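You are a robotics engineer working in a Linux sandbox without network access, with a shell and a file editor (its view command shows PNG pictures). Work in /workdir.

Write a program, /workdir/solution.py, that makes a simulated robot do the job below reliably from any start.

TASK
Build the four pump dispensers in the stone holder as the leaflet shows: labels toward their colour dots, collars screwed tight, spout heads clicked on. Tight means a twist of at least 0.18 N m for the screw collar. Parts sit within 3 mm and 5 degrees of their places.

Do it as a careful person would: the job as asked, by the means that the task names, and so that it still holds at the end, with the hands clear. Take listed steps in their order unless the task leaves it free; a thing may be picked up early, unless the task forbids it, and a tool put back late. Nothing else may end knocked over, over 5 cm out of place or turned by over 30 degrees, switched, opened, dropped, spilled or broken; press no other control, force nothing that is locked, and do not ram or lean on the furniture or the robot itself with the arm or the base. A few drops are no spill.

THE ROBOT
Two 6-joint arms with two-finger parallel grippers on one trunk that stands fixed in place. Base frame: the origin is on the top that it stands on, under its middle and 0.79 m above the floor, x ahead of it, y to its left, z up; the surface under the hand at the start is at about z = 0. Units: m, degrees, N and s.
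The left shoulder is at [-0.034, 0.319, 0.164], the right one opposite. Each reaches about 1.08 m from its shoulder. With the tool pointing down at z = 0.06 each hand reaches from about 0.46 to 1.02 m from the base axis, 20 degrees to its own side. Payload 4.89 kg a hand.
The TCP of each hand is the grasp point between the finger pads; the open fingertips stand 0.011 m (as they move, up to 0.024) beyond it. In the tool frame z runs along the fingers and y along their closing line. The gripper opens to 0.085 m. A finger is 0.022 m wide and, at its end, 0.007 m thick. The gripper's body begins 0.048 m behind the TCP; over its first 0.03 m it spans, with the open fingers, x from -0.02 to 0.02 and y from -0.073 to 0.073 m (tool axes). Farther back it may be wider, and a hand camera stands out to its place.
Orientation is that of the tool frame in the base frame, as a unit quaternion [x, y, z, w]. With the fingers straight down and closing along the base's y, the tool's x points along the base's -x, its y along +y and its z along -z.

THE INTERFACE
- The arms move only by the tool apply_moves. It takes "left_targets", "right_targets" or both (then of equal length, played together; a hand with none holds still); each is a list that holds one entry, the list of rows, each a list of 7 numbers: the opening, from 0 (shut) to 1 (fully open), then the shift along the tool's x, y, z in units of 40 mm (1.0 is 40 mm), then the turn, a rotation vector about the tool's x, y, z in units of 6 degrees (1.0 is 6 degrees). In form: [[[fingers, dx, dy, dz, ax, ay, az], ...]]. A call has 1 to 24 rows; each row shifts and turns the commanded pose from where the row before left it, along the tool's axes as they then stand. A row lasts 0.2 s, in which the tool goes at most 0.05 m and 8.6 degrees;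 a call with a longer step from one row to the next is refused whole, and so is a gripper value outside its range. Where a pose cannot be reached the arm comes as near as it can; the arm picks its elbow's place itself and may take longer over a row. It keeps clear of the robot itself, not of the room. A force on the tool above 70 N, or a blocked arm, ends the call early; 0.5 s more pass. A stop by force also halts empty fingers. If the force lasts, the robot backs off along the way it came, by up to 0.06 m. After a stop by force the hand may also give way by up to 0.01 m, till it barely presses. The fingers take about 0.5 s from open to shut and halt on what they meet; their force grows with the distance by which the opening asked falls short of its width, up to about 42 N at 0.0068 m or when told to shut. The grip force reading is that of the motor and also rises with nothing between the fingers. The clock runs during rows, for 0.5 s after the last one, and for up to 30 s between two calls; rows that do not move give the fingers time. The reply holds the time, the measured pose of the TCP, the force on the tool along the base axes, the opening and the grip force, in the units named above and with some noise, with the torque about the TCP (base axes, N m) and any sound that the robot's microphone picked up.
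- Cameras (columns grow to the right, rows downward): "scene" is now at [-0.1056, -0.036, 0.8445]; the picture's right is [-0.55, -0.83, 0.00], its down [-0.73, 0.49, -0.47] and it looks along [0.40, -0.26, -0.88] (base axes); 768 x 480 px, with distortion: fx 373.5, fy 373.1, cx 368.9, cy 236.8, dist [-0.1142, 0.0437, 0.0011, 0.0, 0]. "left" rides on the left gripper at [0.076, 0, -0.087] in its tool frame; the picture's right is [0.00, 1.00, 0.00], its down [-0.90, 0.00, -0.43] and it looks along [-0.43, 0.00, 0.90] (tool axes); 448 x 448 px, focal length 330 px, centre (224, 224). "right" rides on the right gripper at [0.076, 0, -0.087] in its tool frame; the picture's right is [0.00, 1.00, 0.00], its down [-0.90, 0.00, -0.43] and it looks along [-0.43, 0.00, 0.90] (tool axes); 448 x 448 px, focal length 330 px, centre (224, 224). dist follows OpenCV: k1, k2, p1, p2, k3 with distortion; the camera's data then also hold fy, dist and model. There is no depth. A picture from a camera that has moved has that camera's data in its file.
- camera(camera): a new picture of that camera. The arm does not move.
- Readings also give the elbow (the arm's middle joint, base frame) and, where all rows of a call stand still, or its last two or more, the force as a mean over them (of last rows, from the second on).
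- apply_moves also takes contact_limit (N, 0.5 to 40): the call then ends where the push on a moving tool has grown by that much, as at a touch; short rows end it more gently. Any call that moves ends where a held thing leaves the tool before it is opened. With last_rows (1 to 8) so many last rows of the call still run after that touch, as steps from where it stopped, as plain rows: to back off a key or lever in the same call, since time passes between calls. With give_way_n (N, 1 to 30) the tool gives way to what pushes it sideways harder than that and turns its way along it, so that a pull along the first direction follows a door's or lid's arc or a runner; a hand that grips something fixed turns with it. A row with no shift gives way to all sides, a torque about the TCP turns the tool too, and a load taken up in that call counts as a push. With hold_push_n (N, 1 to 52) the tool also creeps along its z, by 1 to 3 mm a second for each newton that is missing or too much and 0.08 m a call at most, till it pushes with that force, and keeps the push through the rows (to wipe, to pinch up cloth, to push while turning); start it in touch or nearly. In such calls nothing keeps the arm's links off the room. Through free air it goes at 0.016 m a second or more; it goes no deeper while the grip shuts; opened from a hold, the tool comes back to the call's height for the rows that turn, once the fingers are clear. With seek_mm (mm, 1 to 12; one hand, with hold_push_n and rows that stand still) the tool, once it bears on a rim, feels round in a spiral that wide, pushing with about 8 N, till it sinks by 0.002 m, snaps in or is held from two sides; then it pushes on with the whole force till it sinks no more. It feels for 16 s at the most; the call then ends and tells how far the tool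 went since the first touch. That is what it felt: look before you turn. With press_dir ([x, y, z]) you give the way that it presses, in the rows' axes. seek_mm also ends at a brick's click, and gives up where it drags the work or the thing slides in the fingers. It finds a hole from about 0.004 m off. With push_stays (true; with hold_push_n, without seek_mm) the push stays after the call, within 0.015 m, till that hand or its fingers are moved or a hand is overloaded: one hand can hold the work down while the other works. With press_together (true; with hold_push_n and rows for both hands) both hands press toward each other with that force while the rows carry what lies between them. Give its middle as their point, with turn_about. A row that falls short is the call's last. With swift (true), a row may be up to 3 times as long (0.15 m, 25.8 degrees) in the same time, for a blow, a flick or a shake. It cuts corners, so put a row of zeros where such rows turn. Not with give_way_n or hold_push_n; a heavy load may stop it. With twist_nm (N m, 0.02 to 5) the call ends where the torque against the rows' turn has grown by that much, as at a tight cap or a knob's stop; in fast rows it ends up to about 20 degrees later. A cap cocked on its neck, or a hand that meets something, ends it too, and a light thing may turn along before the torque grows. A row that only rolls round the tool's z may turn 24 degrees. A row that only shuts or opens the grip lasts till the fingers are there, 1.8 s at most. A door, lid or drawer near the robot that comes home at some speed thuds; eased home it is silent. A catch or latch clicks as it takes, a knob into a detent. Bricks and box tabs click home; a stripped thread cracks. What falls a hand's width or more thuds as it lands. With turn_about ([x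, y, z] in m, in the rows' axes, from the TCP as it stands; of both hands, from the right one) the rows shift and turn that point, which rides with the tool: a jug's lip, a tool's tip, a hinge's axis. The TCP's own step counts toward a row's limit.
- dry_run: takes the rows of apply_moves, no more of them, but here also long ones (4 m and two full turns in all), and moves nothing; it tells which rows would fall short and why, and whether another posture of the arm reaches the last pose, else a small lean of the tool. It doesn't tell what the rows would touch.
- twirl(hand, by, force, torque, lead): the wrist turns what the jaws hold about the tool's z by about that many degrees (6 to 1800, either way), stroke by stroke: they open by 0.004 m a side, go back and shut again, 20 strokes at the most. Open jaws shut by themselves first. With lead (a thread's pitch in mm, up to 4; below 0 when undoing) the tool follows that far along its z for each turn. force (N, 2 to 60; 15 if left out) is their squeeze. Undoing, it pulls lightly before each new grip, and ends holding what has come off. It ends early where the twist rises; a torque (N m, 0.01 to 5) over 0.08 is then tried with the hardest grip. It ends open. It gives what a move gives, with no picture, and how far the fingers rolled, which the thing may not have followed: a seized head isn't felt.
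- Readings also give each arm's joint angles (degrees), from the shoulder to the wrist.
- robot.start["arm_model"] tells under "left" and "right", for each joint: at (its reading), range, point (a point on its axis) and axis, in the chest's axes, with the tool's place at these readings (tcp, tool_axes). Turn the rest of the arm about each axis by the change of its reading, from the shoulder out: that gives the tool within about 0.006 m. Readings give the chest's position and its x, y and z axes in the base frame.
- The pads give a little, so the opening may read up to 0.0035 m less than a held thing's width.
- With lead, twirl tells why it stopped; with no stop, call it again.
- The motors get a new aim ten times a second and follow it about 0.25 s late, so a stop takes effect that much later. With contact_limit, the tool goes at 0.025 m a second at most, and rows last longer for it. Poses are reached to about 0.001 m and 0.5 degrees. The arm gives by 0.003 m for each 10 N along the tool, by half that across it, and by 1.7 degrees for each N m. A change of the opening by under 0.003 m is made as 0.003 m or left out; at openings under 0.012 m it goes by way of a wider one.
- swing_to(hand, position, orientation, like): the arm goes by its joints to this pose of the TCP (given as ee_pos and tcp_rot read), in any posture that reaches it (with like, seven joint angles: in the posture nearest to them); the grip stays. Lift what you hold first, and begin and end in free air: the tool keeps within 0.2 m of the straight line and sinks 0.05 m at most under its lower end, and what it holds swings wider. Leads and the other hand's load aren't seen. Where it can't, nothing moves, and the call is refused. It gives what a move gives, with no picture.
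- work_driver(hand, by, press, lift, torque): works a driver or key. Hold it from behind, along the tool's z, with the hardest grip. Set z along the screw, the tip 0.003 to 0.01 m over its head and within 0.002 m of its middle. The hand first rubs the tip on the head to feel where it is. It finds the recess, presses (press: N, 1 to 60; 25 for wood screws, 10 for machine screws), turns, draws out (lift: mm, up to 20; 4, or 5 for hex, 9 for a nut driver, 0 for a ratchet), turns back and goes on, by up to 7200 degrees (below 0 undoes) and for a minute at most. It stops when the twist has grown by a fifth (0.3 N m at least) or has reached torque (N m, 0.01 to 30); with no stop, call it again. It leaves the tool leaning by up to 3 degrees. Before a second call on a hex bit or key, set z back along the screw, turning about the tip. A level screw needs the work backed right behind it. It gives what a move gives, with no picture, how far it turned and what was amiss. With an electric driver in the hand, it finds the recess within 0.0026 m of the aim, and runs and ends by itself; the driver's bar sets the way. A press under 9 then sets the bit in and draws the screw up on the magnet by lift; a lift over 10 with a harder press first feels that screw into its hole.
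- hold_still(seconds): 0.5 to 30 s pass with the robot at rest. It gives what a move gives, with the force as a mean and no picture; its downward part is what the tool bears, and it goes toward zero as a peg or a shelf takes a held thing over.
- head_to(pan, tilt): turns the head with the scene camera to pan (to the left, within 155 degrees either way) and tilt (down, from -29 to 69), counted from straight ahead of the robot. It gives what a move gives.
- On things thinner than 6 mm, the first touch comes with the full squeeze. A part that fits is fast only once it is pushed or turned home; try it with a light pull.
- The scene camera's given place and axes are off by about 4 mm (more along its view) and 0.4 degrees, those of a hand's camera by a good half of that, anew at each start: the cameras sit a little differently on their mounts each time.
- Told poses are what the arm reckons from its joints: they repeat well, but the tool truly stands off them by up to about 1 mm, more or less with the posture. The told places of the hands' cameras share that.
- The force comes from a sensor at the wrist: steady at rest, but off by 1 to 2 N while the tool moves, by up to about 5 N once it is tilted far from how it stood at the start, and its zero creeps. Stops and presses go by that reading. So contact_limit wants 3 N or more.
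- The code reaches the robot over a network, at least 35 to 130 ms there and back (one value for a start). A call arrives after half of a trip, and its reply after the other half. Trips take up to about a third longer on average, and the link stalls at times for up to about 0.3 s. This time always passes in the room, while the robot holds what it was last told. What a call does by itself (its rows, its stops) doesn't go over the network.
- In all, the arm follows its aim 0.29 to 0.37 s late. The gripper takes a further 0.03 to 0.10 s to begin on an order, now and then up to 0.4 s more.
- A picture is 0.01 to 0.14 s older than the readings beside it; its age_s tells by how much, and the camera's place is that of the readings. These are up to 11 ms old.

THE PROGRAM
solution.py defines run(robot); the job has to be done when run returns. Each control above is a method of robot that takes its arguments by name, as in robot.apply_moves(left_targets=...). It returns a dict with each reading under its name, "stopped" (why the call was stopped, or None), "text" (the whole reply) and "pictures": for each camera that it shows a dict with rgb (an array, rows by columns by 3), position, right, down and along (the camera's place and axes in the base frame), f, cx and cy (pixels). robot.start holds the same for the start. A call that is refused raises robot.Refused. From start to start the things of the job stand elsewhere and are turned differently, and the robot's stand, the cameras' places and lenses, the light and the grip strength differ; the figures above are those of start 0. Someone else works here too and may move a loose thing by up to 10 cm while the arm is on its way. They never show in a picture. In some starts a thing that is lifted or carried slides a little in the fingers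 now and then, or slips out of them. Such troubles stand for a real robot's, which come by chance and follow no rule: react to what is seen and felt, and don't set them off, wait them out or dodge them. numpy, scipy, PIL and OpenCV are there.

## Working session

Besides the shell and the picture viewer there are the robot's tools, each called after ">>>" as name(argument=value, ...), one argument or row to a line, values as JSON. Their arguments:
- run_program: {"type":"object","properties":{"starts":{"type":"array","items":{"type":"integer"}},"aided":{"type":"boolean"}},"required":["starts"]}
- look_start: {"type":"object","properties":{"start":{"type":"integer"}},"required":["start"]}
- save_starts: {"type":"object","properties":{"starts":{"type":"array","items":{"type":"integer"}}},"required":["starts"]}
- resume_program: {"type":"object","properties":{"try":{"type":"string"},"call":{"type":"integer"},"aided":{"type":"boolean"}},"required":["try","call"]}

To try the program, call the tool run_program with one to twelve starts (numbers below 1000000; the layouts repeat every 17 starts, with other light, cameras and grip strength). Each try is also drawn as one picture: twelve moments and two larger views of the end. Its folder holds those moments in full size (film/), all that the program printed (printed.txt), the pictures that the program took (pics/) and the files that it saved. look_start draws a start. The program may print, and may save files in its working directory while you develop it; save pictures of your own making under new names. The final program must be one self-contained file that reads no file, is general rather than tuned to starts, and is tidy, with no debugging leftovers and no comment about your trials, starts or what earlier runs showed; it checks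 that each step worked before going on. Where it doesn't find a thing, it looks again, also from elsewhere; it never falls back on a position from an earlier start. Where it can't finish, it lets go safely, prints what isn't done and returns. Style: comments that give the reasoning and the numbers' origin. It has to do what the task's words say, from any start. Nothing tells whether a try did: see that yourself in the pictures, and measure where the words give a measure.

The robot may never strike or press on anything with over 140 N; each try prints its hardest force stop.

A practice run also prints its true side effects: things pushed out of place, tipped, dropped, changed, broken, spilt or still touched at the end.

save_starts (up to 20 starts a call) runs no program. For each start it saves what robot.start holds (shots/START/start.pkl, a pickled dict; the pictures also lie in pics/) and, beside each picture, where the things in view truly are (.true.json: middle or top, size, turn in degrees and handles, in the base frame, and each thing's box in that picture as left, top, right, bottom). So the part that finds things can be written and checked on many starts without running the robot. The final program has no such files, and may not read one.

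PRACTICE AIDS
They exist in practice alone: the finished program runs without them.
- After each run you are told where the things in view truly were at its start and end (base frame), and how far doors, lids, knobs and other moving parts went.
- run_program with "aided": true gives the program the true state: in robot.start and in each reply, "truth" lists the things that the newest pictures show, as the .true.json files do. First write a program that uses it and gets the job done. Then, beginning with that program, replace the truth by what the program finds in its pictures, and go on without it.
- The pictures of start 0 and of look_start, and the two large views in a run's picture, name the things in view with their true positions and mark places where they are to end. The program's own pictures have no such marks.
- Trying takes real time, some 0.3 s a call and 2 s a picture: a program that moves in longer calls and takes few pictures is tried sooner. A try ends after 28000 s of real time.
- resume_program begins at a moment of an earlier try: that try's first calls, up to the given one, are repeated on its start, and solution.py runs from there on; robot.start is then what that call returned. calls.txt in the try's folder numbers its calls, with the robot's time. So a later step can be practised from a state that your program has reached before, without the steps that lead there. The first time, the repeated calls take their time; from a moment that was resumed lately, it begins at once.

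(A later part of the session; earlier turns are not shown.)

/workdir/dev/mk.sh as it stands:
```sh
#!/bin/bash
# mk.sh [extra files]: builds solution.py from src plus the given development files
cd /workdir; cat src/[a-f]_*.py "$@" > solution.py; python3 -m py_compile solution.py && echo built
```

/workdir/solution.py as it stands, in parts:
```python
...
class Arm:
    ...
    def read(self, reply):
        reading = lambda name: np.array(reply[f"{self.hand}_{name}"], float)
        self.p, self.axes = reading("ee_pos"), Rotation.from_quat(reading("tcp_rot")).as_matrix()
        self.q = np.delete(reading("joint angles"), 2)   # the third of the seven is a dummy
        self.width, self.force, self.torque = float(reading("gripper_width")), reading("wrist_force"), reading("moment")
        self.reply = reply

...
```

```bash
cd /workdir; tail -n +271 src/f_*.py
```

```text
        plan = self.screwing_plan(collar)
        if plan is None:
            raise Trouble("no hand gets at a collar to screw it")
        arm, home, pump = self.use(plan.hand), self.home("collar", pocket), self.built[pocket]["pump"]
        self.travel(arm, hover(arm.hand, collar, *plan.grip), GRIP["collar"][1])
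        if not self.remeasure(pump, self.cameras[arm.hand].take()):
            self.check_holder()
            raise Trouble("a bottle is not to be seen where it was")
        collar.p[:2] = pump.p[:2]
        p, axes = grip_pose(collar, plan.heading, 0.0)
        arm.approach(p, axes)
        # The fingers follow the thread down: three turns, and one to spare so that the twist ends it.
        lowest, resists = p[2] - (collar.p[2] - home.p[2]) - PITCH / 1000, False
        for _ in range(3):   # a twirl gives up after about a minute
            if not resists and arm.p[2] > lowest + 0.0003:
                arm.twirl(by=360 * 1000 * (arm.p[2] - lowest) / PITCH, force=15, torque=TWIST, lead=PITCH)
                resists = "rose to the torque" in arm.reply["text"]
        collar.p[2] = self.gauge(arm, collar, axes)
        self.tight[pocket] = resists and collar.p[2] < home.p[2] + 0.0025
        if resists and not self.tight[pocket]:   # cocked on its thread: off with it, for a new start
            arm.grip(GRIP["collar"][1])
            arm.approach(*grip_pose(collar, plan.heading, 0.0))
            arm.twirl(by=-360 * 1000 * max(home.p[2] + UNSCREWED - collar.p[2], 0.001) / PITCH, force=30, lead=-PITCH)
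            arm.grip(GRIP["collar"][1])
            collar.p[2] = home.p[2] + UNSCREWED
        arm.line(np.append(arm.p[:2], p[2] + hover_rise(collar)))
        if not self.tight[pocket]:
            raise Trouble("a collar is not screwed home yet")

    def gauge(self, arm, collar, axes):
        """The height of a collar's foot, from a touch on its top to both sides of the pump's boss."""
        opening = 0.021
        p = collar.p + (HEIGHT["collar"] + fingertip(opening)) * UP
        arm.line(p + 0.008 * UP, axes)
        arm.grip(opening)
        if not arm.feel(p - (UNSCREWED + 0.006) * UP, axes, 4):
            raise Trouble("a collar is not to be felt on its bottle")
        height = collar.p[2] + arm.p[2] - p[2]
        arm.line(arm.p + 0.005 * UP, axes)
        return height

    def straighten(self, head):
        """Turns a head that is clicked on till its spout points to the front."""
        plan = self.choose([(head, [self.home("head", head.pocket)])])
        if plan is None:
            raise Trouble("no hand gets at a head to turn it")
        arm = self.use(plan.hand)
        self.travel(arm, hover(arm.hand, head, *plan.grip), GRIP["head"][1])
        self.remeasure(head, self.cameras[arm.hand].take())
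        if head not in self.skewed():
            return
        p, axes = plan.grip
        off = wrap(head.yaw - self.holder.yaw)
        arm.approach(p, axes)
        arm.grip(0)
        # The bottle turns along through its 3 degrees of play; going that far beyond and back centres it again.
        for swing in turn("z", [-off - 3 * np.sign(off), -off]):
            arm.line(head.p + swing @ (p - head.p), swing @ axes)
        arm.grip(GRIP["head"][1])
        head.axes = self.holder.axes
        arm.line(arm.p + hover_rise(head) * UP)
        self.sight(head)

    # ----- the order of things -----
    def direct_plan(self, parts):
        """A plan that takes one of these parts, all of a kind, straight home; or None."""
        parts = [part for part in parts if not needs_turning(part)]
        if not parts:
            return None
        kind, pockets = parts[0].kind, self.open_pockets(parts[0].kind)
        choices = [(parts, k) for k in pockets]
        if kind == "bottle":   # each to the dot of its colour
            unlike = np.linalg.norm(self.dots[pockets, None] - [part.colour for part in parts], axis=-1)
            choices = [([parts[i]], pockets[k]) for k, i in zip(*linear_sum_assignment(unlike))]
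        plans = (self.choose([(part, self.goals(kind, k)) for part in parts]) for parts, k in choices)
        return next(filter(None, plans), None)

    def on_spots(self, thing):
        """For each free spot, the part as it may be put down there, turned in several ways."""
        for spot in self.free_spots()[:12]:
            there = thing.turned(shift=spot - np.append(thing.middle[:2], thing.floor))
            there.barred = ()
            yield [there.turned(turn("z", yaw)) for yaw in range(0, 360, 15)]

    def turning_plan(self, thing):
        """A plan that takes a fallen part to a free spot with room to stand it up; five headings
        to choose from are plenty."""
        options = [(5 if poses[0].upright else min(self.turning_room(hand, poses[0]), 5), hand, poses)
                   for poses in self.on_spots(thing.levelled()) for hand in self.arms]
        options.sort(key=lambda option: -option[0])
        return next(filter(None, (self.choose([(thing, poses)], [hand]) for room, hand, poses in options if room)), None)

    def spot_plan(self, thing):
        """A plan that takes a part to a free spot: to be stood up there, or to be taken on from
        there by either hand. An upright pump can't stand anywhere."""
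        if (thing.kind == "pump" and thing.upright) or not self.reachable(thing):
            return None
        if needs_turning(thing):
            return self.turning_plan(thing)
        goals = self.goals(thing.kind, (self.open_pockets(thing.kind) or [1])[0])
        onward = lambda pose: self.choose([(pose, goals)])
        for poses in self.on_spots(thing):
            self.loose.remove(thing)
            poses = poses * bool(onward(poses[0])) if thing.upright else list(filter(onward, poses[::3]))
            self.loose.append(thing)
            plan = poses and self.choose([(thing, poses)])
            if plan:
                return plan
        return None

    def cut_off(self, goal):
        """The parts for later steps that no hand could fetch once this goal stands: the hand needs
        about 0.18 m around a part, and the right arm's shoulder housing 0.23 m around its base."""
        within = lambda p, reach: np.linalg.norm((goal.p - p)[:2]) < reach
        parts = [t for t in self.loose if t.kind in STEPS[STEPS.index(goal.kind) + 1:] and (within(t.p, 0.18) or within(SHOULDER, 0.23))]
        self.built[goal.pocket][goal.kind] = goal
        parts = [part for part in parts if not self.reachable(part)]
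        del self.built[goal.pocket][goal.kind]
        return parts

    def next_plan(self, kind):
        """Fallen parts come first, as they may lie in the way or roll on."""
        parts = [t for t in self.loose if t.kind == kind]
        for group in ([t for t in parts if t.fallen], [t for t in parts if not t.fallen]):
            plan = self.direct_plan(group)
            if plan:
                early = (self.spot_plan(part) or self.direct_plan([part]) for part in self.cut_off(plan.goal))
                return next(filter(None, early), plan)
            plan = next(filter(None, map(self.spot_plan, group)), None)
            if plan:
                return plan
        return None

    def fit_one(self, kind):
        """Brings one part home, or at least nearer to it."""
        if not any(t.kind == kind for t in self.loose):
            if self.lacking(kind) and self.find(kind):
                return
            raise Trouble(f"a {kind} is not to be found")
        for bottle in [t for t in self.loose if not t.fallen and not t.faced]:
            self.face(bottle)
        plan = self.next_plan(kind)
        if plan is None:   # a bottle or a pump that stands would only be pulled over
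            low = [t for t in self.loose if t.kind == kind and (t.lying or kind in SMALL)]
            if any(self.drag(part) for part in low if not self.reachable(part)):
                return
            raise Trouble(f"no hand gets at a {kind}")
        self.pick(plan)
        arm = self.arms[plan.hand]
        if plan.goal.pocket is None:
            return self.set_down(arm, plan.goal, needs_turning(plan.thing))
        for rank in range(4):
            try:
                return self.place(arm, plan.goal, rank)
            except Trouble as trouble:
                if arm.load is None or rank == 3:
                    raise
                print(f"Once more: {trouble}.")
                self.withdraw(arm)

    def withdraw(self, arm):
        """Straight up, out of whatever the hand is among."""
        rises = np.arange(0, 0.2, 0.01)
        leeway = self.room.leeway(arm.hand, inverse(arm.hand, arm.p + np.outer(rises, UP), arm.axes),
                                  tool_balls(arm.width, arm.load), self.blocks(), self.arms[OTHER[arm.hand]].q)
        arm.line(arm.p + rises[np.minimum(leeway, 0).argmax()] * UP, step=0.02)

    def recover(self, trouble):
        """Gets the hand clear and empty, and looks for what has gone missing. That may go wrong in its turn."""
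        lost = None
        for _ in range(3):
            print(f"Trouble: {trouble}.")
            arm, lost = self.arms[self.hand], getattr(trouble, "thing", lost)
            try:
                if arm.opening == 0 and not arm.load:
                    arm.grip(min(arm.width + 0.010, Arm.FULL))
                self.withdraw(arm)
                if arm.load:
                    self.set_down(arm, self.origin)
                    self.check_holder()
                if lost and self.lacking(lost.kind):
                    self.find(lost.kind, lost.middle)
                return
            except (Trouble, self.robot.Refused) as further:
                trouble = further
        raise Trouble(f"the hand does not get clear: {trouble}")

    def keep_at(self, step, todo):
        """Runs the step on what is still to do, till nothing is or the tries are used up."""
        failures = 0   # in a row
        for _ in range(TRIES):
            if not todo() or failures == 5:
                break
            try:
                step()
                failures = 0
            except (Trouble, self.robot.Refused) as trouble:
                failures += 1
                self.recover(trouble)

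    def untight(self):
        return [k for k, parts in enumerate(self.built) if "collar" in parts and not self.tight[k]]

    def skewed(self):
        """The heads that point over 3 degrees off; 5 are allowed, and the pictures tell it to about 1."""
        return [parts["head"] for parts in self.built if "head" in parts and abs(wrap(parts["head"].yaw - self.holder.yaw)) > 3]

    def build(self):
        self.park("left")
        self.unfold(self.arms["right"])
        self.survey()
        for kind in STEPS * 2:   # once more for a fallen part that others had hemmed in
            self.keep_at(lambda: self.fit_one(kind), lambda: self.open_pockets(kind))
            self.keep_at(lambda: self.tighten(self.untight()[0]), self.untight)
        self.keep_at(lambda: self.straighten(self.skewed()[0]), self.skewed)

    def finish(self):
        """Lets go of anything still held, parks the hands and says what is not done."""
        for arm in self.arms.values():
            try:
                if arm.load:
                    arm.feel(np.append(arm.p[:2], 0), arm.axes, 4)
                    self.let_go(arm)
                self.withdraw(arm)
                self.park(arm.hand)
            except (Trouble, self.robot.Refused) as trouble:
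                print(f"The {arm.hand} arm stays where it is: {trouble}.")
        undone = [f"no {kind} in place {k + 1}" for k, parts in enumerate(self.built) for kind in STEPS if kind not in parts]
        undone += [f"the collar in place {k + 1} is not tight" for k in self.untight()]
        undone += [f"the head in place {head.pocket + 1} is askew" for head in self.skewed()]
        print(f"Not done: {'; '.join(undone)}." if undone else "All four dispensers are built.")


def run(robot):
    job = Job(robot)
    try:
        job.build()
    except (Trouble, robot.Refused) as trouble:
        print(f"Giving up: {trouble}.")
    job.finish()
```

```bash
cd /workdir; cat dev/drops.sh; dev/drops.sh 034_start3 | head -70; echo ------; dev/drops.sh 034_start16 | head -70
```

```text
#!/bin/bash
# drops.sh run : the story of the troubles only
sed -n '/^PICK/,$p' /workdir/runs/$1/printed.txt | grep -v "spots\|^    feel\|^    read\|^    in_hand.*moved\|^    measure.*moved\|snap\|TIDY\|heard: thud'\]$\|slipped out\|^    screw\|gauge" | sed 's/ cpu [0-9]* real [0-9]*//; s/heading/h/; s/   */  /g' | cut -c1-${2:-150} | uniq -c | sed 's/^ *1 //'
PICK #17 t73 left bottle [409.6  81.8  5. ] y-89 h 181 lean 0 cost 11 -> 0 bottle [288.9 -27.3  10. ] y-90
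DROP #30 t99 bottle [ 372.4 -222.7  64.9] y-41
Trouble: dropped by the drill.
  search bottle pic[10] 6s 
  bottle [ 371.1 -222.9  4.3] y47 sc 0.87
  bottle [522.1  66.9  31. ] y263 tilt100 sc 0.60
  bottle [ 475.7 -326.9  20.1] y78 tilt85 sc 0.49
  EXAMINE #38 t114 bottle [ 371.1 -222.9  4.3] y47 -> bottle [ 371.8 -222.6  0. ] y48 fallen False sc 0.78 ERR [-0.2  0.4 -0.5] 90
  TRUE [([372, -223, 47], 0), ([332, 158, 53], 0), ([409, 160, 53], 0), ([334, 80, 53], 0)]
PICK #45 t158 left bottle [ 371.7 -222.6  0. ] y-42 h 138 lean 0 cost 1 -> 0 bottle [288.9 -27.3  10. ] y-90
PICK #65 t199 left bottle [330.8 158.  4.8] y-89 h 91 lean 0 cost 13 -> 1 bottle [289.1 -95.  10. ] y-90
PICK #85 t238 left bottle [408.5 160.2  3.2] y-88 h 92 lean 0 cost 2 -> 2 bottle [ 289.3 -163.  10. ] y-90
PICK #105 t277 left bottle [332.1  79.9  5.5] y-89 h 91 lean 0 cost 2 -> 3 bottle [ 289.1 -231.1  10. ] y-90
PICK #125 t318 left pump [ 336.7 -392.2  8.3] y0 h 120 lean 0 cost 2 -> 0 pump [288.7 -26.9  33. ] y10
DROP #138 t343 pump [356.3 -56.5  65.5] y52
Trouble: dropped by the drill.
  search pump pic[39] 25s 
  pump [332.1 -61.4  3.6] y-4 tilt84 sc 0.83
  EXAMINE #146 t378 pump [332.1 -61.4  3.6] y-4 tilt84 -> pump [333.2 -61.5  2.5] y-3 tilt82 fallen True sc 0.80 ERR [-0.4  0.5  0.3] truetilt 82
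  TRUE [([384, -65, 9], 82), ([404, -393, 60], 0)]
PICK #148 t393 left pump [333.2 -61.5  2.5] y-3 tilt82 h 177 lean 0 cost 1 -> None pump [336.5 200.2  5.5] y-48 tilt82
  EXAMINE #168 t434 pump [337.2 200.  3.8] y-49 tilt82 -> pump [334.1 202.6  10.2] y-49 tilt85 fallen True sc 0.75 ERR [-0.5  0.3 -1.4] truetilt 85
PICK #168 t434 left pump [334.1 202.6  10.2] y-49 tilt85 h 131 lean 25 cost 40 -> 0 pump [288.7 -26.9  33. ] y40
  measure pic[52] pump [288.4 -26.2  33. ] y40 -> NONE ERR [-0.6  0.8 -0. ]
PICK #190 t497 right pump [ 402.9 -392.4  7.7] y0 h 160 lean 0 cost 0 -> 1 pump [288.8 -94.9  33. ] y60
PICK #211 t548 right pump [ 271.1 -392.6  7.5] y0 h 100 lean 0 cost 1 -> 2 pump [ 288.9 -162.9  33. ] y110
PICK #231 t589 right pump [ 204.9 -392.6  8.3] y0 h 180 lean 25 cost 20 -> 3 pump [ 289.  -230.9  33. ] y10
PICK #251 t626 right collar [ 363.9 -472.5  -1.3] y0 h 140 lean 0 cost 0 -> 0 collar [288.7 -26.9  91. ] y80
DROP #264 t658 collar [352.5 -99.7  65.1] y-149
Trouble: dropped by the drill.
  search collar pic[72] 8s 
  collar [359.9 -95.  2.9] y-0 tilt2 sc 0.85
  collar [39.7 90.6 18.4] y65 tilt88 sc 0.67
  collar [-33.2  43.1  18.3] y51 tilt94 sc 0.48
  EXAMINE #272 t676 collar [359.9 -95.  2.9] y-0 tilt2 -> collar [359.8 -95.  0. ] y53 fallen False sc 0.92 ERR [ 0.8  0.  -0.5]
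  TRUE [([159, -284, 9], 0), ([359, -95, 9], 0)]
PICK #272 t676 right collar [ 433.6 -474.8  -1.2] y0 h 140 lean 0 cost 0 -> 0 collar [288.7 -26.9  91. ] y80
DROP #285 t719 collar [ 352.4 -102.4  65.5] y40
Trouble: dropped by the drill.
  search collar pic[78] 5s 
  collar [ 348.7 -143.4  22.6] y-0 tilt177 sc 0.86
  collar [433.8  48.4  19.1] y-84 tilt98 sc 0.51
  EXAMINE #293 t736 collar [ 348.7 -143.4  22.6] y-0 tilt177 -> collar [ 349.8 -143.8  17.7] y-55 tilt177 fallen True sc 0.79 ERR [0.4 0.3 0.2] trueti
  TRUE [([219, -321, 15], 0), ([159, -284, 9], 0), ([360, -95, 9], 0), ([349, -144, 9], 180)]
PICK #295 t757 left collar [ 349.8 -143.8  17.7] y-55 tilt177 h 175 lean 25 cost 40 -> None collar [310.  102.4  20. ] y-85 tilt180
  QUARTER #311 t799
  QUARTER #327 t837
  EXAMINE #349 t886 collar [313.5 103.6  5.4] y-141 -> collar [311.8 103.8  6. ] y-0 fallen False sc 0.72 ERR [-1.2 -0.2 -0.5]
PICK #349 t886 left collar [ 157.8 -284.4  -0.5] y0 h 110 lean 0 cost 0 -> 0 collar [288.7 -26.9  91. ] y20
PICK #369 t931 left collar [311.8 103.8  6. ] y-0 h 150 lean 0 cost 0 -> 1 collar [288.8 -94.9  91. ] y-20
PICK #389 t965 left collar [ 217.7 -320.8  5.7] y0 h 110 lean 0 cost 0 -> 2 collar [ 288.9 -162.9  91. ] y10
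PICK #409 t998 left collar [359.8 -95.  0. ] y53 h 153 lean 15 cost 22 -> 3 collar [ 289.  -230.9  91. ] y20
PICK #428 t1030 left head [259.  179.2  4.7] y-142 h 128 lean 0 cost 1 -> 0 head [288.7 -26.9 122.5] y-90
PICK #451 t1069 left head [217.8  49.9  5.8] y116 h 386 lean 0 cost 3 -> 1 head [288.8 -94.9 122.5] y-90
DROP #464 t1101 head [ 348.9 -210.3  65.5] y-26
Trouble: dropped by the drill.
  search head pic[120] 18s 
  head [ 345.5 -214.4  3.4] y-7 tilt5 sc 0.62
  EXAMINE #473 t1135 head [ 345.5 -214.4  3.4] y-7 tilt5 -> head [ 345.3 -213.9  0.8] y-6 tilt5 fallen True sc 0.85 ERR [0.4 0.4 0.9] -1
  TRUE [([279, -27, 133], 1), ([343, -224, 10], 0), ([174, 192, 16], 0)]
PICK #473 t1135 left head [ 192.  -144.7  0.2] y120 h 210 lean 0 cost 4 -> 1 head [288.8 -94.9 122.5] y-90
DROP #487 t1196 head [ 227.8 -192.9  65.3] y-23
Trouble: dropped by the drill.
  search head pic[126] 18s 
  head [ 206.1 -119.9  12.3] y-48 tilt90 sc 0.80
  head [ 149.6 -571.6  13.1] y163 tilt89 sc 0.66
  head [ -50.3 -476.4  11.5] y139 tilt89 sc 0.53
  EXAMINE #495 t1224 head [ 206.1 -119.9  12.3] y-48 tilt90 -> head [ 205.6 -120.1  9.9] y-50 tilt90 fallen True sc 0.82 (no truth)
  TRUE [([279, -27, 133], 1), ([343, -224, 10], 0), ([174, 192, 16], 0)]
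PICK #497 t1257 left head [ 205.6 -120.1  9.9] y-50 tilt90 h 130 lean -8 cost 7 -> None head [345.6 135.8  12.9] y-20 tilt90
------
PICK #19 t76 left bottle [343.4 -21.5  5.4] y-89 h 181 lean 0 cost 15 -> 3 bottle [ 394.5 -272.3  10. ] y-17
PICK #39 t117 left bottle [435.  64.8  6. ] y111 h 291 lean 15 cost 20 -> 2 bottle [ 329.9 -252.6  10. ] y-17
DROP #52 t144 bottle [ 314.  -159.9  65.1] y-20
Trouble: dropped by the drill.
  search bottle pic[16] 8s 
  bottle [ 313.8 -159.9  -1.6] y69 sc 0.81
  bottle [ 317.8 -349.9  20.6] y183 tilt85 sc 0.51
  EXAMINE #60 t161 bottle [ 313.8 -159.9  -1.6] y69 -> bottle [ 313.8 -160.  0. ] y70 fallen False sc 0.80 ERR [-0.2  0.  -0.5] 91
  TRUE [([420, -21, 53], 0), ([343, 57, 53], 0), ([314, -160, 47], 0), ([396, -272, 57], 0)]
PICK #64 t200 left bottle [ 313.8 -160.4  0. ] y-21 h 159 lean 0 cost 1 -> 2 bottle [ 329.9 -252.6  10. ] y-17
PICK #83 t240 left bottle [343.7  56.5  5.3] y-90 h 90 lean 0 cost 2 -> 1 bottle [ 264.5 -233.  10. ] y-17
PICK #102 t278 left bottle [420.2 -21.6  7.2] y-89 h 91 lean 0 cost 2 -> 0 bottle [ 199.5 -213.3  10. ] y-17
PICK #122 t318 right pump [ 338.8 -494.9  7.1] y0 h 140 lean 0 cost 0 -> 3 pump [ 394.7 -272.3  33. ] y43
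DROP #137 t353 pump [ 235.9 -152.8  65. ] y17
Trouble: dropped by the drill.
  search pump pic[39] 30s 
  pump [254.9 -69.2  5.9] y-32 tilt83 sc 0.78
  EXAMINE #145 t392 pump [254.9 -69.2  5.9] y-32 tilt83 -> pump [256.6 -69.  2.6] y-32 tilt82 fallen True sc 0.82 ERR [0.6 0.3 0.3] truetilt 82
  TRUE [([272, -493, 60], 0), ([299, -96, 9], 82), ([404, -493, 60], 0)]
PICK #145 t392 right pump [256.6 -69.  2.6] y-32 tilt82 h 148 lean 25 cost 35 -> 3 pump [ 394.7 -272.3  33. ] y53
PICK #165 t446 right pump [ 404.8 -494.5  7.4] y0 h 150 lean 0 cost 0 -> 2 pump [ 329.6 -252.6  33. ] y33
PICK #185 t482 right pump [ 271.9 -494.3  7.9] y0 h 120 lean 15 cost 12 -> 1 pump [ 264.5 -232.9  33. ] y73
PICK #205 t519 right pump [ 205.6 -494.3  7.7] y0 h 130 lean 25 cost 20 -> 0 pump [ 199.4 -213.3  33. ] y73
PICK #225 t556 right collar [ 313.9 -582.9  -1. ] y0 h 120 lean 0 cost 0 -> 3 collar [ 394.7 -272.3  91. ] y63
DROP #237 t581 collar [ 275.4 -170.9  65.4] y10
Trouble: dropped by the drill.
  search collar pic[65] 7s 
  collar [ 167.4 -412.5  20.6] y0 tilt105 sc 0.55
  collar [ 305.2 -185.3  18.6] y25 tilt87 sc 0.59
  collar [ 254.1 -442.3  18.2] y3 tilt92 sc 0.49
  EXAMINE #247 t609 collar [ 167.4 -412.5  20.6] y0 tilt105 -> False
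  EXAMINE #251 t621 collar [ 305.2 -185.3  18.6] y25 tilt87 -> collar [ 316.1 -184.9  18.6] y-3 tilt173 fallen True sc 0.49 ERR [ 3.3 -1.9 -4.8] truet
  TRUE [([281, -419, 15], 0), ([313, -182, 15], 90), ([382, -576, 9], 0)]
PICK #253 t639 left collar [ 316.1 -184.9  18.6] y-3 tilt173 h 67 lean 0 cost 24 -> None collar [385.  30.1  20. ] y73 tilt180
  measure pic[71] collar [ 316.1 -184.9  18.6] y-3 tilt173 -> NONE ERR [ 3.3 -1.9 -4.8] truetilt 90
  QUARTER #268 t675
Trouble: the fingers did not close on a collar.
  search collar pic[74] 6s 
  collar [370.8  31.1  17.2] y53 tilt87 sc 0.50
  EXAMINE #279 t695 collar [370.8  31.1  17.2] y53 tilt87 -> collar [379.7  44.1  21.7] y-127 tilt89 fallen True sc 0.65 ERR [ 0.6 -0.7  0.9] truetilt
  TRUE [([281, -419, 15], 0), ([374, 38, 21], 90), ([382, -576, 9], 0)]
PICK #281 t710 left collar [379.7  44.1  21.7] y-127 tilt89 h -127 lean 0 cost 2 -> None collar [ 405.2 -126.6  18.1] y128 tilt90
  QUARTER #295 t743
  EXAMINE #309 t772 collar [ 401.6 -119.2  2.2] y2 -> collar [ 401.7 -119.5  0. ] y-85 fallen False sc 0.85 ERR [ 0.7 -0.5 -0.5]
PICK #309 t772 left collar [ 401.7 -119.5  0. ] y-85 h 135 lean 0 cost 0 -> 3 collar [ 394.7 -272.3  91. ] y-97
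PICK #328 t810 right collar [ 382.3 -577.3  -0.5] y0 h 130 lean 0 cost 0 -> 2 collar [ 329.6 -252.6  91. ] y53
PICK #350 t857 right collar [ 280.4 -419.6  7.3] y0 h 140 lean 15 cost 13 -> 1 collar [ 264.5 -232.9  91. ] y53
PICK #369 t890 left collar [ 219.8 -449.1  4.7] y0 h 240 lean 25 cost 28 -> 0 collar [ 199.4 -213.3  91. ] y-127
PICK #392 t940 left head [190.3 -96.6  1.2] y21 h 111 lean 0 cost 1 -> 3 head [ 394.7 -272.3  122.5] y-17
PICK #416 t978 left head [196.1 -37.5  5.5] y131 h 221 lean 0 cost 3 -> 2 head [ 329.6 -252.6  122.5] y-17
PICK #440 t1022 left head [189.4 121.6  -0.7] y-60 h 30 lean 0 cost 3 -> 1 head [ 264.5 -232.9  122.5] y-17
DROP #454 t1051 head [ 399.6 -209.5  65.1] y61
Trouble: dropped by the drill.
  search head pic[119] 12s 
  head [ 359.7 -188.6  2.8] y-133 tilt3 sc 0.71
  head [ 308.6 -304.  2.8] y-5 tilt2 sc 0.51
  EXAMINE #462 t1074 head [ 359.7 -188.6  2.8] y-133 tilt3 -> head [ 359.2 -187.6  21.1] y45 tilt175 fallen True sc 0.81 ERR [-0.  -0.4  0.7] -2 truet
  TRUE [([239, 78, 16], 0), ([393, -282, 133], 0), ([352, -181, 10], 180), ([327, -264, 133], 1)]
PICK #464 t1107 left head [ 359.2 -187.6  21.1] y45 tilt175 h 45 lean -8 cost 163 -> None head [385.  -14.9  23. ] y135 tilt180
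  EXAMINE #484 t1154 head [386.4 -14.3  27.3] y135 tilt180 -> head [387.7 -15.6  24.6] y104 tilt176 fallen True sc 0.70 ERR [ 0.1 -0.8 -1.2] -2 trueti
PICK #486 t1181 left head [387.7 -15.6  24.6] y104 tilt176 h 194 lean 0 cost 1 -> None head [280.  -14.9  23. ] y44 tilt180
  QUARTER #499 t1218
  QUARTER #515 t1253
  EXAMINE #538 t1298 head [286.4 -16.8  5.3] y59 -> head [287.2 -16.6  6. ] y55 fallen False sc 0.82 ERR [-0.6 -0.4  0. ] -0
PICK #538 t1298 left head [287.2 -16.6  6. ] y55 h 145 lean 0 cost 1 -> 1 head [ 264.5 -232.9  122.5] y-17
DROP #551 t1347 head [ 222.  -282.5  64.9] y177
Trouble: dropped by the drill.
  search head pic[141] 17s 
  head [ 183.7 -298.4  12.9] y-97 tilt93 sc 0.83
  head [433.3  19.2  13.3] y148 tilt92 sc 0.49
```

```bash
cd /workdir; cp -r src src_v7; dev/mk.sh; awk 'length>130' solution.py | wc -l; awk 'length>120' solution.py | wc -l; python3 -m pyflakes solution.py 2>&1 | head; grep -n -i -E "trial|debug|start [0-9]|run [0-9]|earlier|truth|tried" solution.py; ls dev
```

```text
built
9
26
python3.13: No module named pyflakes
bundle.py
d_aided.py
drill.sh
drops.sh
e1.py
e10.py
e2.py
e3.py
e4.py
e5.py
e6.py
e7.py
e8.py
e9.py
ecommon.py
ed.py
excases.py
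kin.py
layouts.py
logm.py
mk.sh
mk_aided.sh
mont.py
notable.sh
pj.py
show.sh
sim.py
t2.py
t3.py
t4.py
t5.py
t6.py
t_kin.py
trace.py
tune.py
tune2.py
v.py
vis.py
x1.py
x2.py
x3.py
x_drag.py
x_drill.py
x_drop.py
x_fast.py
x_hem.py
x_probe.py
x_survey.py
```

```bash
cd /workdir; for f in src/*.py; do awk -v f=$f 'length>120{print f":"NR": "length": "$0}' $f; done; python3 - <<'E'
import ast,collections,re
s=open('solution.py').read(); t=ast.parse(s)
names=collections.Counter(re.findall(r'[A-Za-z_][A-Za-z_0-9]*', re.sub(r'#.*','',s)))
for n in ast.walk(t):
    if isinstance(n,(ast.FunctionDef,ast.ClassDef)) and names[n.name]<2: print('unused def',n.name)
    if isinstance(n,ast.Name) and isinstance(n.ctx,ast.Store) and names[n.id]<2: print('unused name',n.id,n.lineno)
    if isinstance(n,ast.Attribute) and isinstance(n.ctx,ast.Store) and names[n.attr]<2: print('unused attr',n.attr,n.lineno)
for f in ast.walk(t):
    if isinstance(f,ast.FunctionDef):
        loads={x.id for x in ast.walk(f) if isinstance(x,ast.Name) and isinstance(x.ctx,ast.Load)}
        for x in ast.walk(f):
            if isinstance(x,ast.Name) and isinstance(x.ctx,ast.Store) and x.id not in loads and x.id!='_': print('unused local',f.name,x.id)
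        for a in f.args.args:
            if a.arg not in loads and a.arg!='self': print('unused arg',f.name,a.arg)
E
grep -n "\.torque\|\.force" solution.py; head -20 solution.py
```

```text
src/b_room.py:25: 128:     for px, py, z in np.array_split(points.reshape(-1, 3).T.astype(np.float32, "C"), points.size * len(blocks) // 60000 + 1, 1):
src/c_things.py:50: 125:          "pump": [(0, 0, z, r) for z, r in ((0.003, 0.003), (0.014, 0.005), (0.028, 0.006), (0.045, 0.009), (0.065, 0.012))],
src/c_things.py:206: 131:     count, rolls = {"bottle": (160, (0, 30, 60)), "pump": (400, (0,)), "collar": (90, (0,)), "head": (50, range(0, 360, 30))}[kind]
src/c_things.py:209: 139:     poses = [Thing(kind, -HEIGHT[kind] / 2 * axes[:, 2], axes=axes) for axes in turn("z", 137.5 * k) @ turn("x", tilts) @ turn("z", rolls)]
src/d_eyes.py:266: 132:     cells = (places - places.min(0, initial=1)) // [0.09, 0.09, 0.06] @ [10000, 100, 1]   # over a cell, a thing looks much the same
src/d_eyes.py:269: 125:         likely = np.any([has_tones(pose, picture, places) for picture in pictures], 0) & (places[:, 2] + pose.floor > -0.005)
src/d_eyes.py:372: 127:         guesses[tilt, spin] = scores.max() - 0.004 * abs(tilt) - 0.001 * abs(spin), guess.turned(shift=shifts[scores.argmax()])
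src/d_eyes.py:399: 127:         colours = [np.vstack([picture.colours_at(side.at(x, DOT_Y, HOLDER_TOP) + patch, side, others) for picture in pictures])
src/d_eyes.py:414: 123:     patch = lambda *heights: side.p + np.column_stack(grid(np.linspace(-0.012, 0.012, 7), [-0.022], heights)) @ side.axes.T
src/d_eyes.py:428: 131:     body = np.vstack([picture.colours_at(side.p + shoulder @ side.axes.T, side, others) for side in sides for picture in pictures])
src/d_eyes.py:429: 139:     labels = np.ma.median(np.ma.masked_invalid([[label_on(side, picture, others) for side in sides] for picture in pictures]), 0).filled(0)
src/d_eyes.py:452: 124:             self.place, self.axes, self.score = pads.axes.T @ (CAMERA_PLACE - pads.p), pads.axes.T @ CAMERA_AXES, pads.score
src/e_job.py:50: 128:         along = {"pump": low + reach, "head": 0.012 - pad_reach(axes, axis)}.get(thing.kind, HEIGHT[thing.kind] / 2 + 0 * reach)
src/e_job.py:287: 123:         screens = [b for t in self.things() if t.depth(target) < -0.003 for b in t.blocks()] + [post(SHOULDER, 0.07, 0.23)]
src/e_job.py:320: 132:                                  for hands, ys in ((["left"], np.linspace(0.2, -0.45, 5)), (["right"], [-0.5, -0.63])) for y in ys])
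src/e_job.py:331: 127:                 self.holder = next(iter(search(rest_poses("holder"), pictures, [], lattice(*LAID_OUT, 0.006), 0.006, 1)), None)
src/e_job.py:333: 133:                 self.loose += search(rest_poses(kind), pictures, self.things(), lattice(*LAID_OUT, 0.003), 0.003, self.lacking(kind))
src/e_job.py:369: 132:             for new in search(rest_poses("holder"), pictures, others, lattice(old.p[:2] - 0.12, old.p[:2] + 0.12, 0.006), 0.006, 1):
src/f_steps.py:10: 125: FITTING = {"bottle": (0.022, 8, 0.004), "pump": (0.070, 5, 0.003), "collar": (0.044, 4, 0.0155), "head": (0.0125, 4, 0.0105)}
src/f_steps.py:180: 126:         free = self.room.leeway(arm.hand, q, tool_balls(arm.width, arm.load), self.blocks(), self.arms[OTHER[arm.hand]].q) > 0
src/f_steps.py:255: 123:         return self.remeasure(part, self.cameras[self.hand].take()) or any(p and self.remeasure(part, p) for p in pictures)
src/f_steps.py:263: 124:                 free = next((n for n in range(9) if not np.isfinite(costs[i - n - 1] + costs[(i + n + 1) % len(costs)])), 9)
src/f_steps.py:361: 121:         return next(filter(None, (self.choose([(thing, poses)], [hand]) for room, hand, poses in options if room)), None)
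src/f_steps.py:385: 137:         parts = [t for t in self.loose if t.kind in STEPS[STEPS.index(goal.kind) + 1:] and (within(t.p, 0.18) or within(SHOULDER, 0.23))]
src/f_steps.py:476: 128:         return [parts["head"] for parts in self.built if "head" in parts and abs(wrap(parts["head"].yaw - self.holder.yaw)) > 3]
src/f_steps.py:498: 125:         undone = [f"no {kind} in place {k + 1}" for k, parts in enumerate(self.built) for kind in STEPS if kind not in parts]
unused def run
313:        self.width, self.force, self.torque = float(reading("gripper_width")), reading("wrist_force"), reading("moment")
import copy
import functools

import numpy as np
import cv2
from scipy.ndimage import maximum_filter, minimum_filter
from scipy.optimize import linear_sum_assignment
from scipy.spatial.transform import Rotation

UP = np.array([0.0, 0.0, 1.0])


class Trouble(Exception):
    """A step did not work out as it should."""


class Missing(Trouble):
    """A part is no longer where it was thought to be."""

    def __init__(self, thing, text):
```

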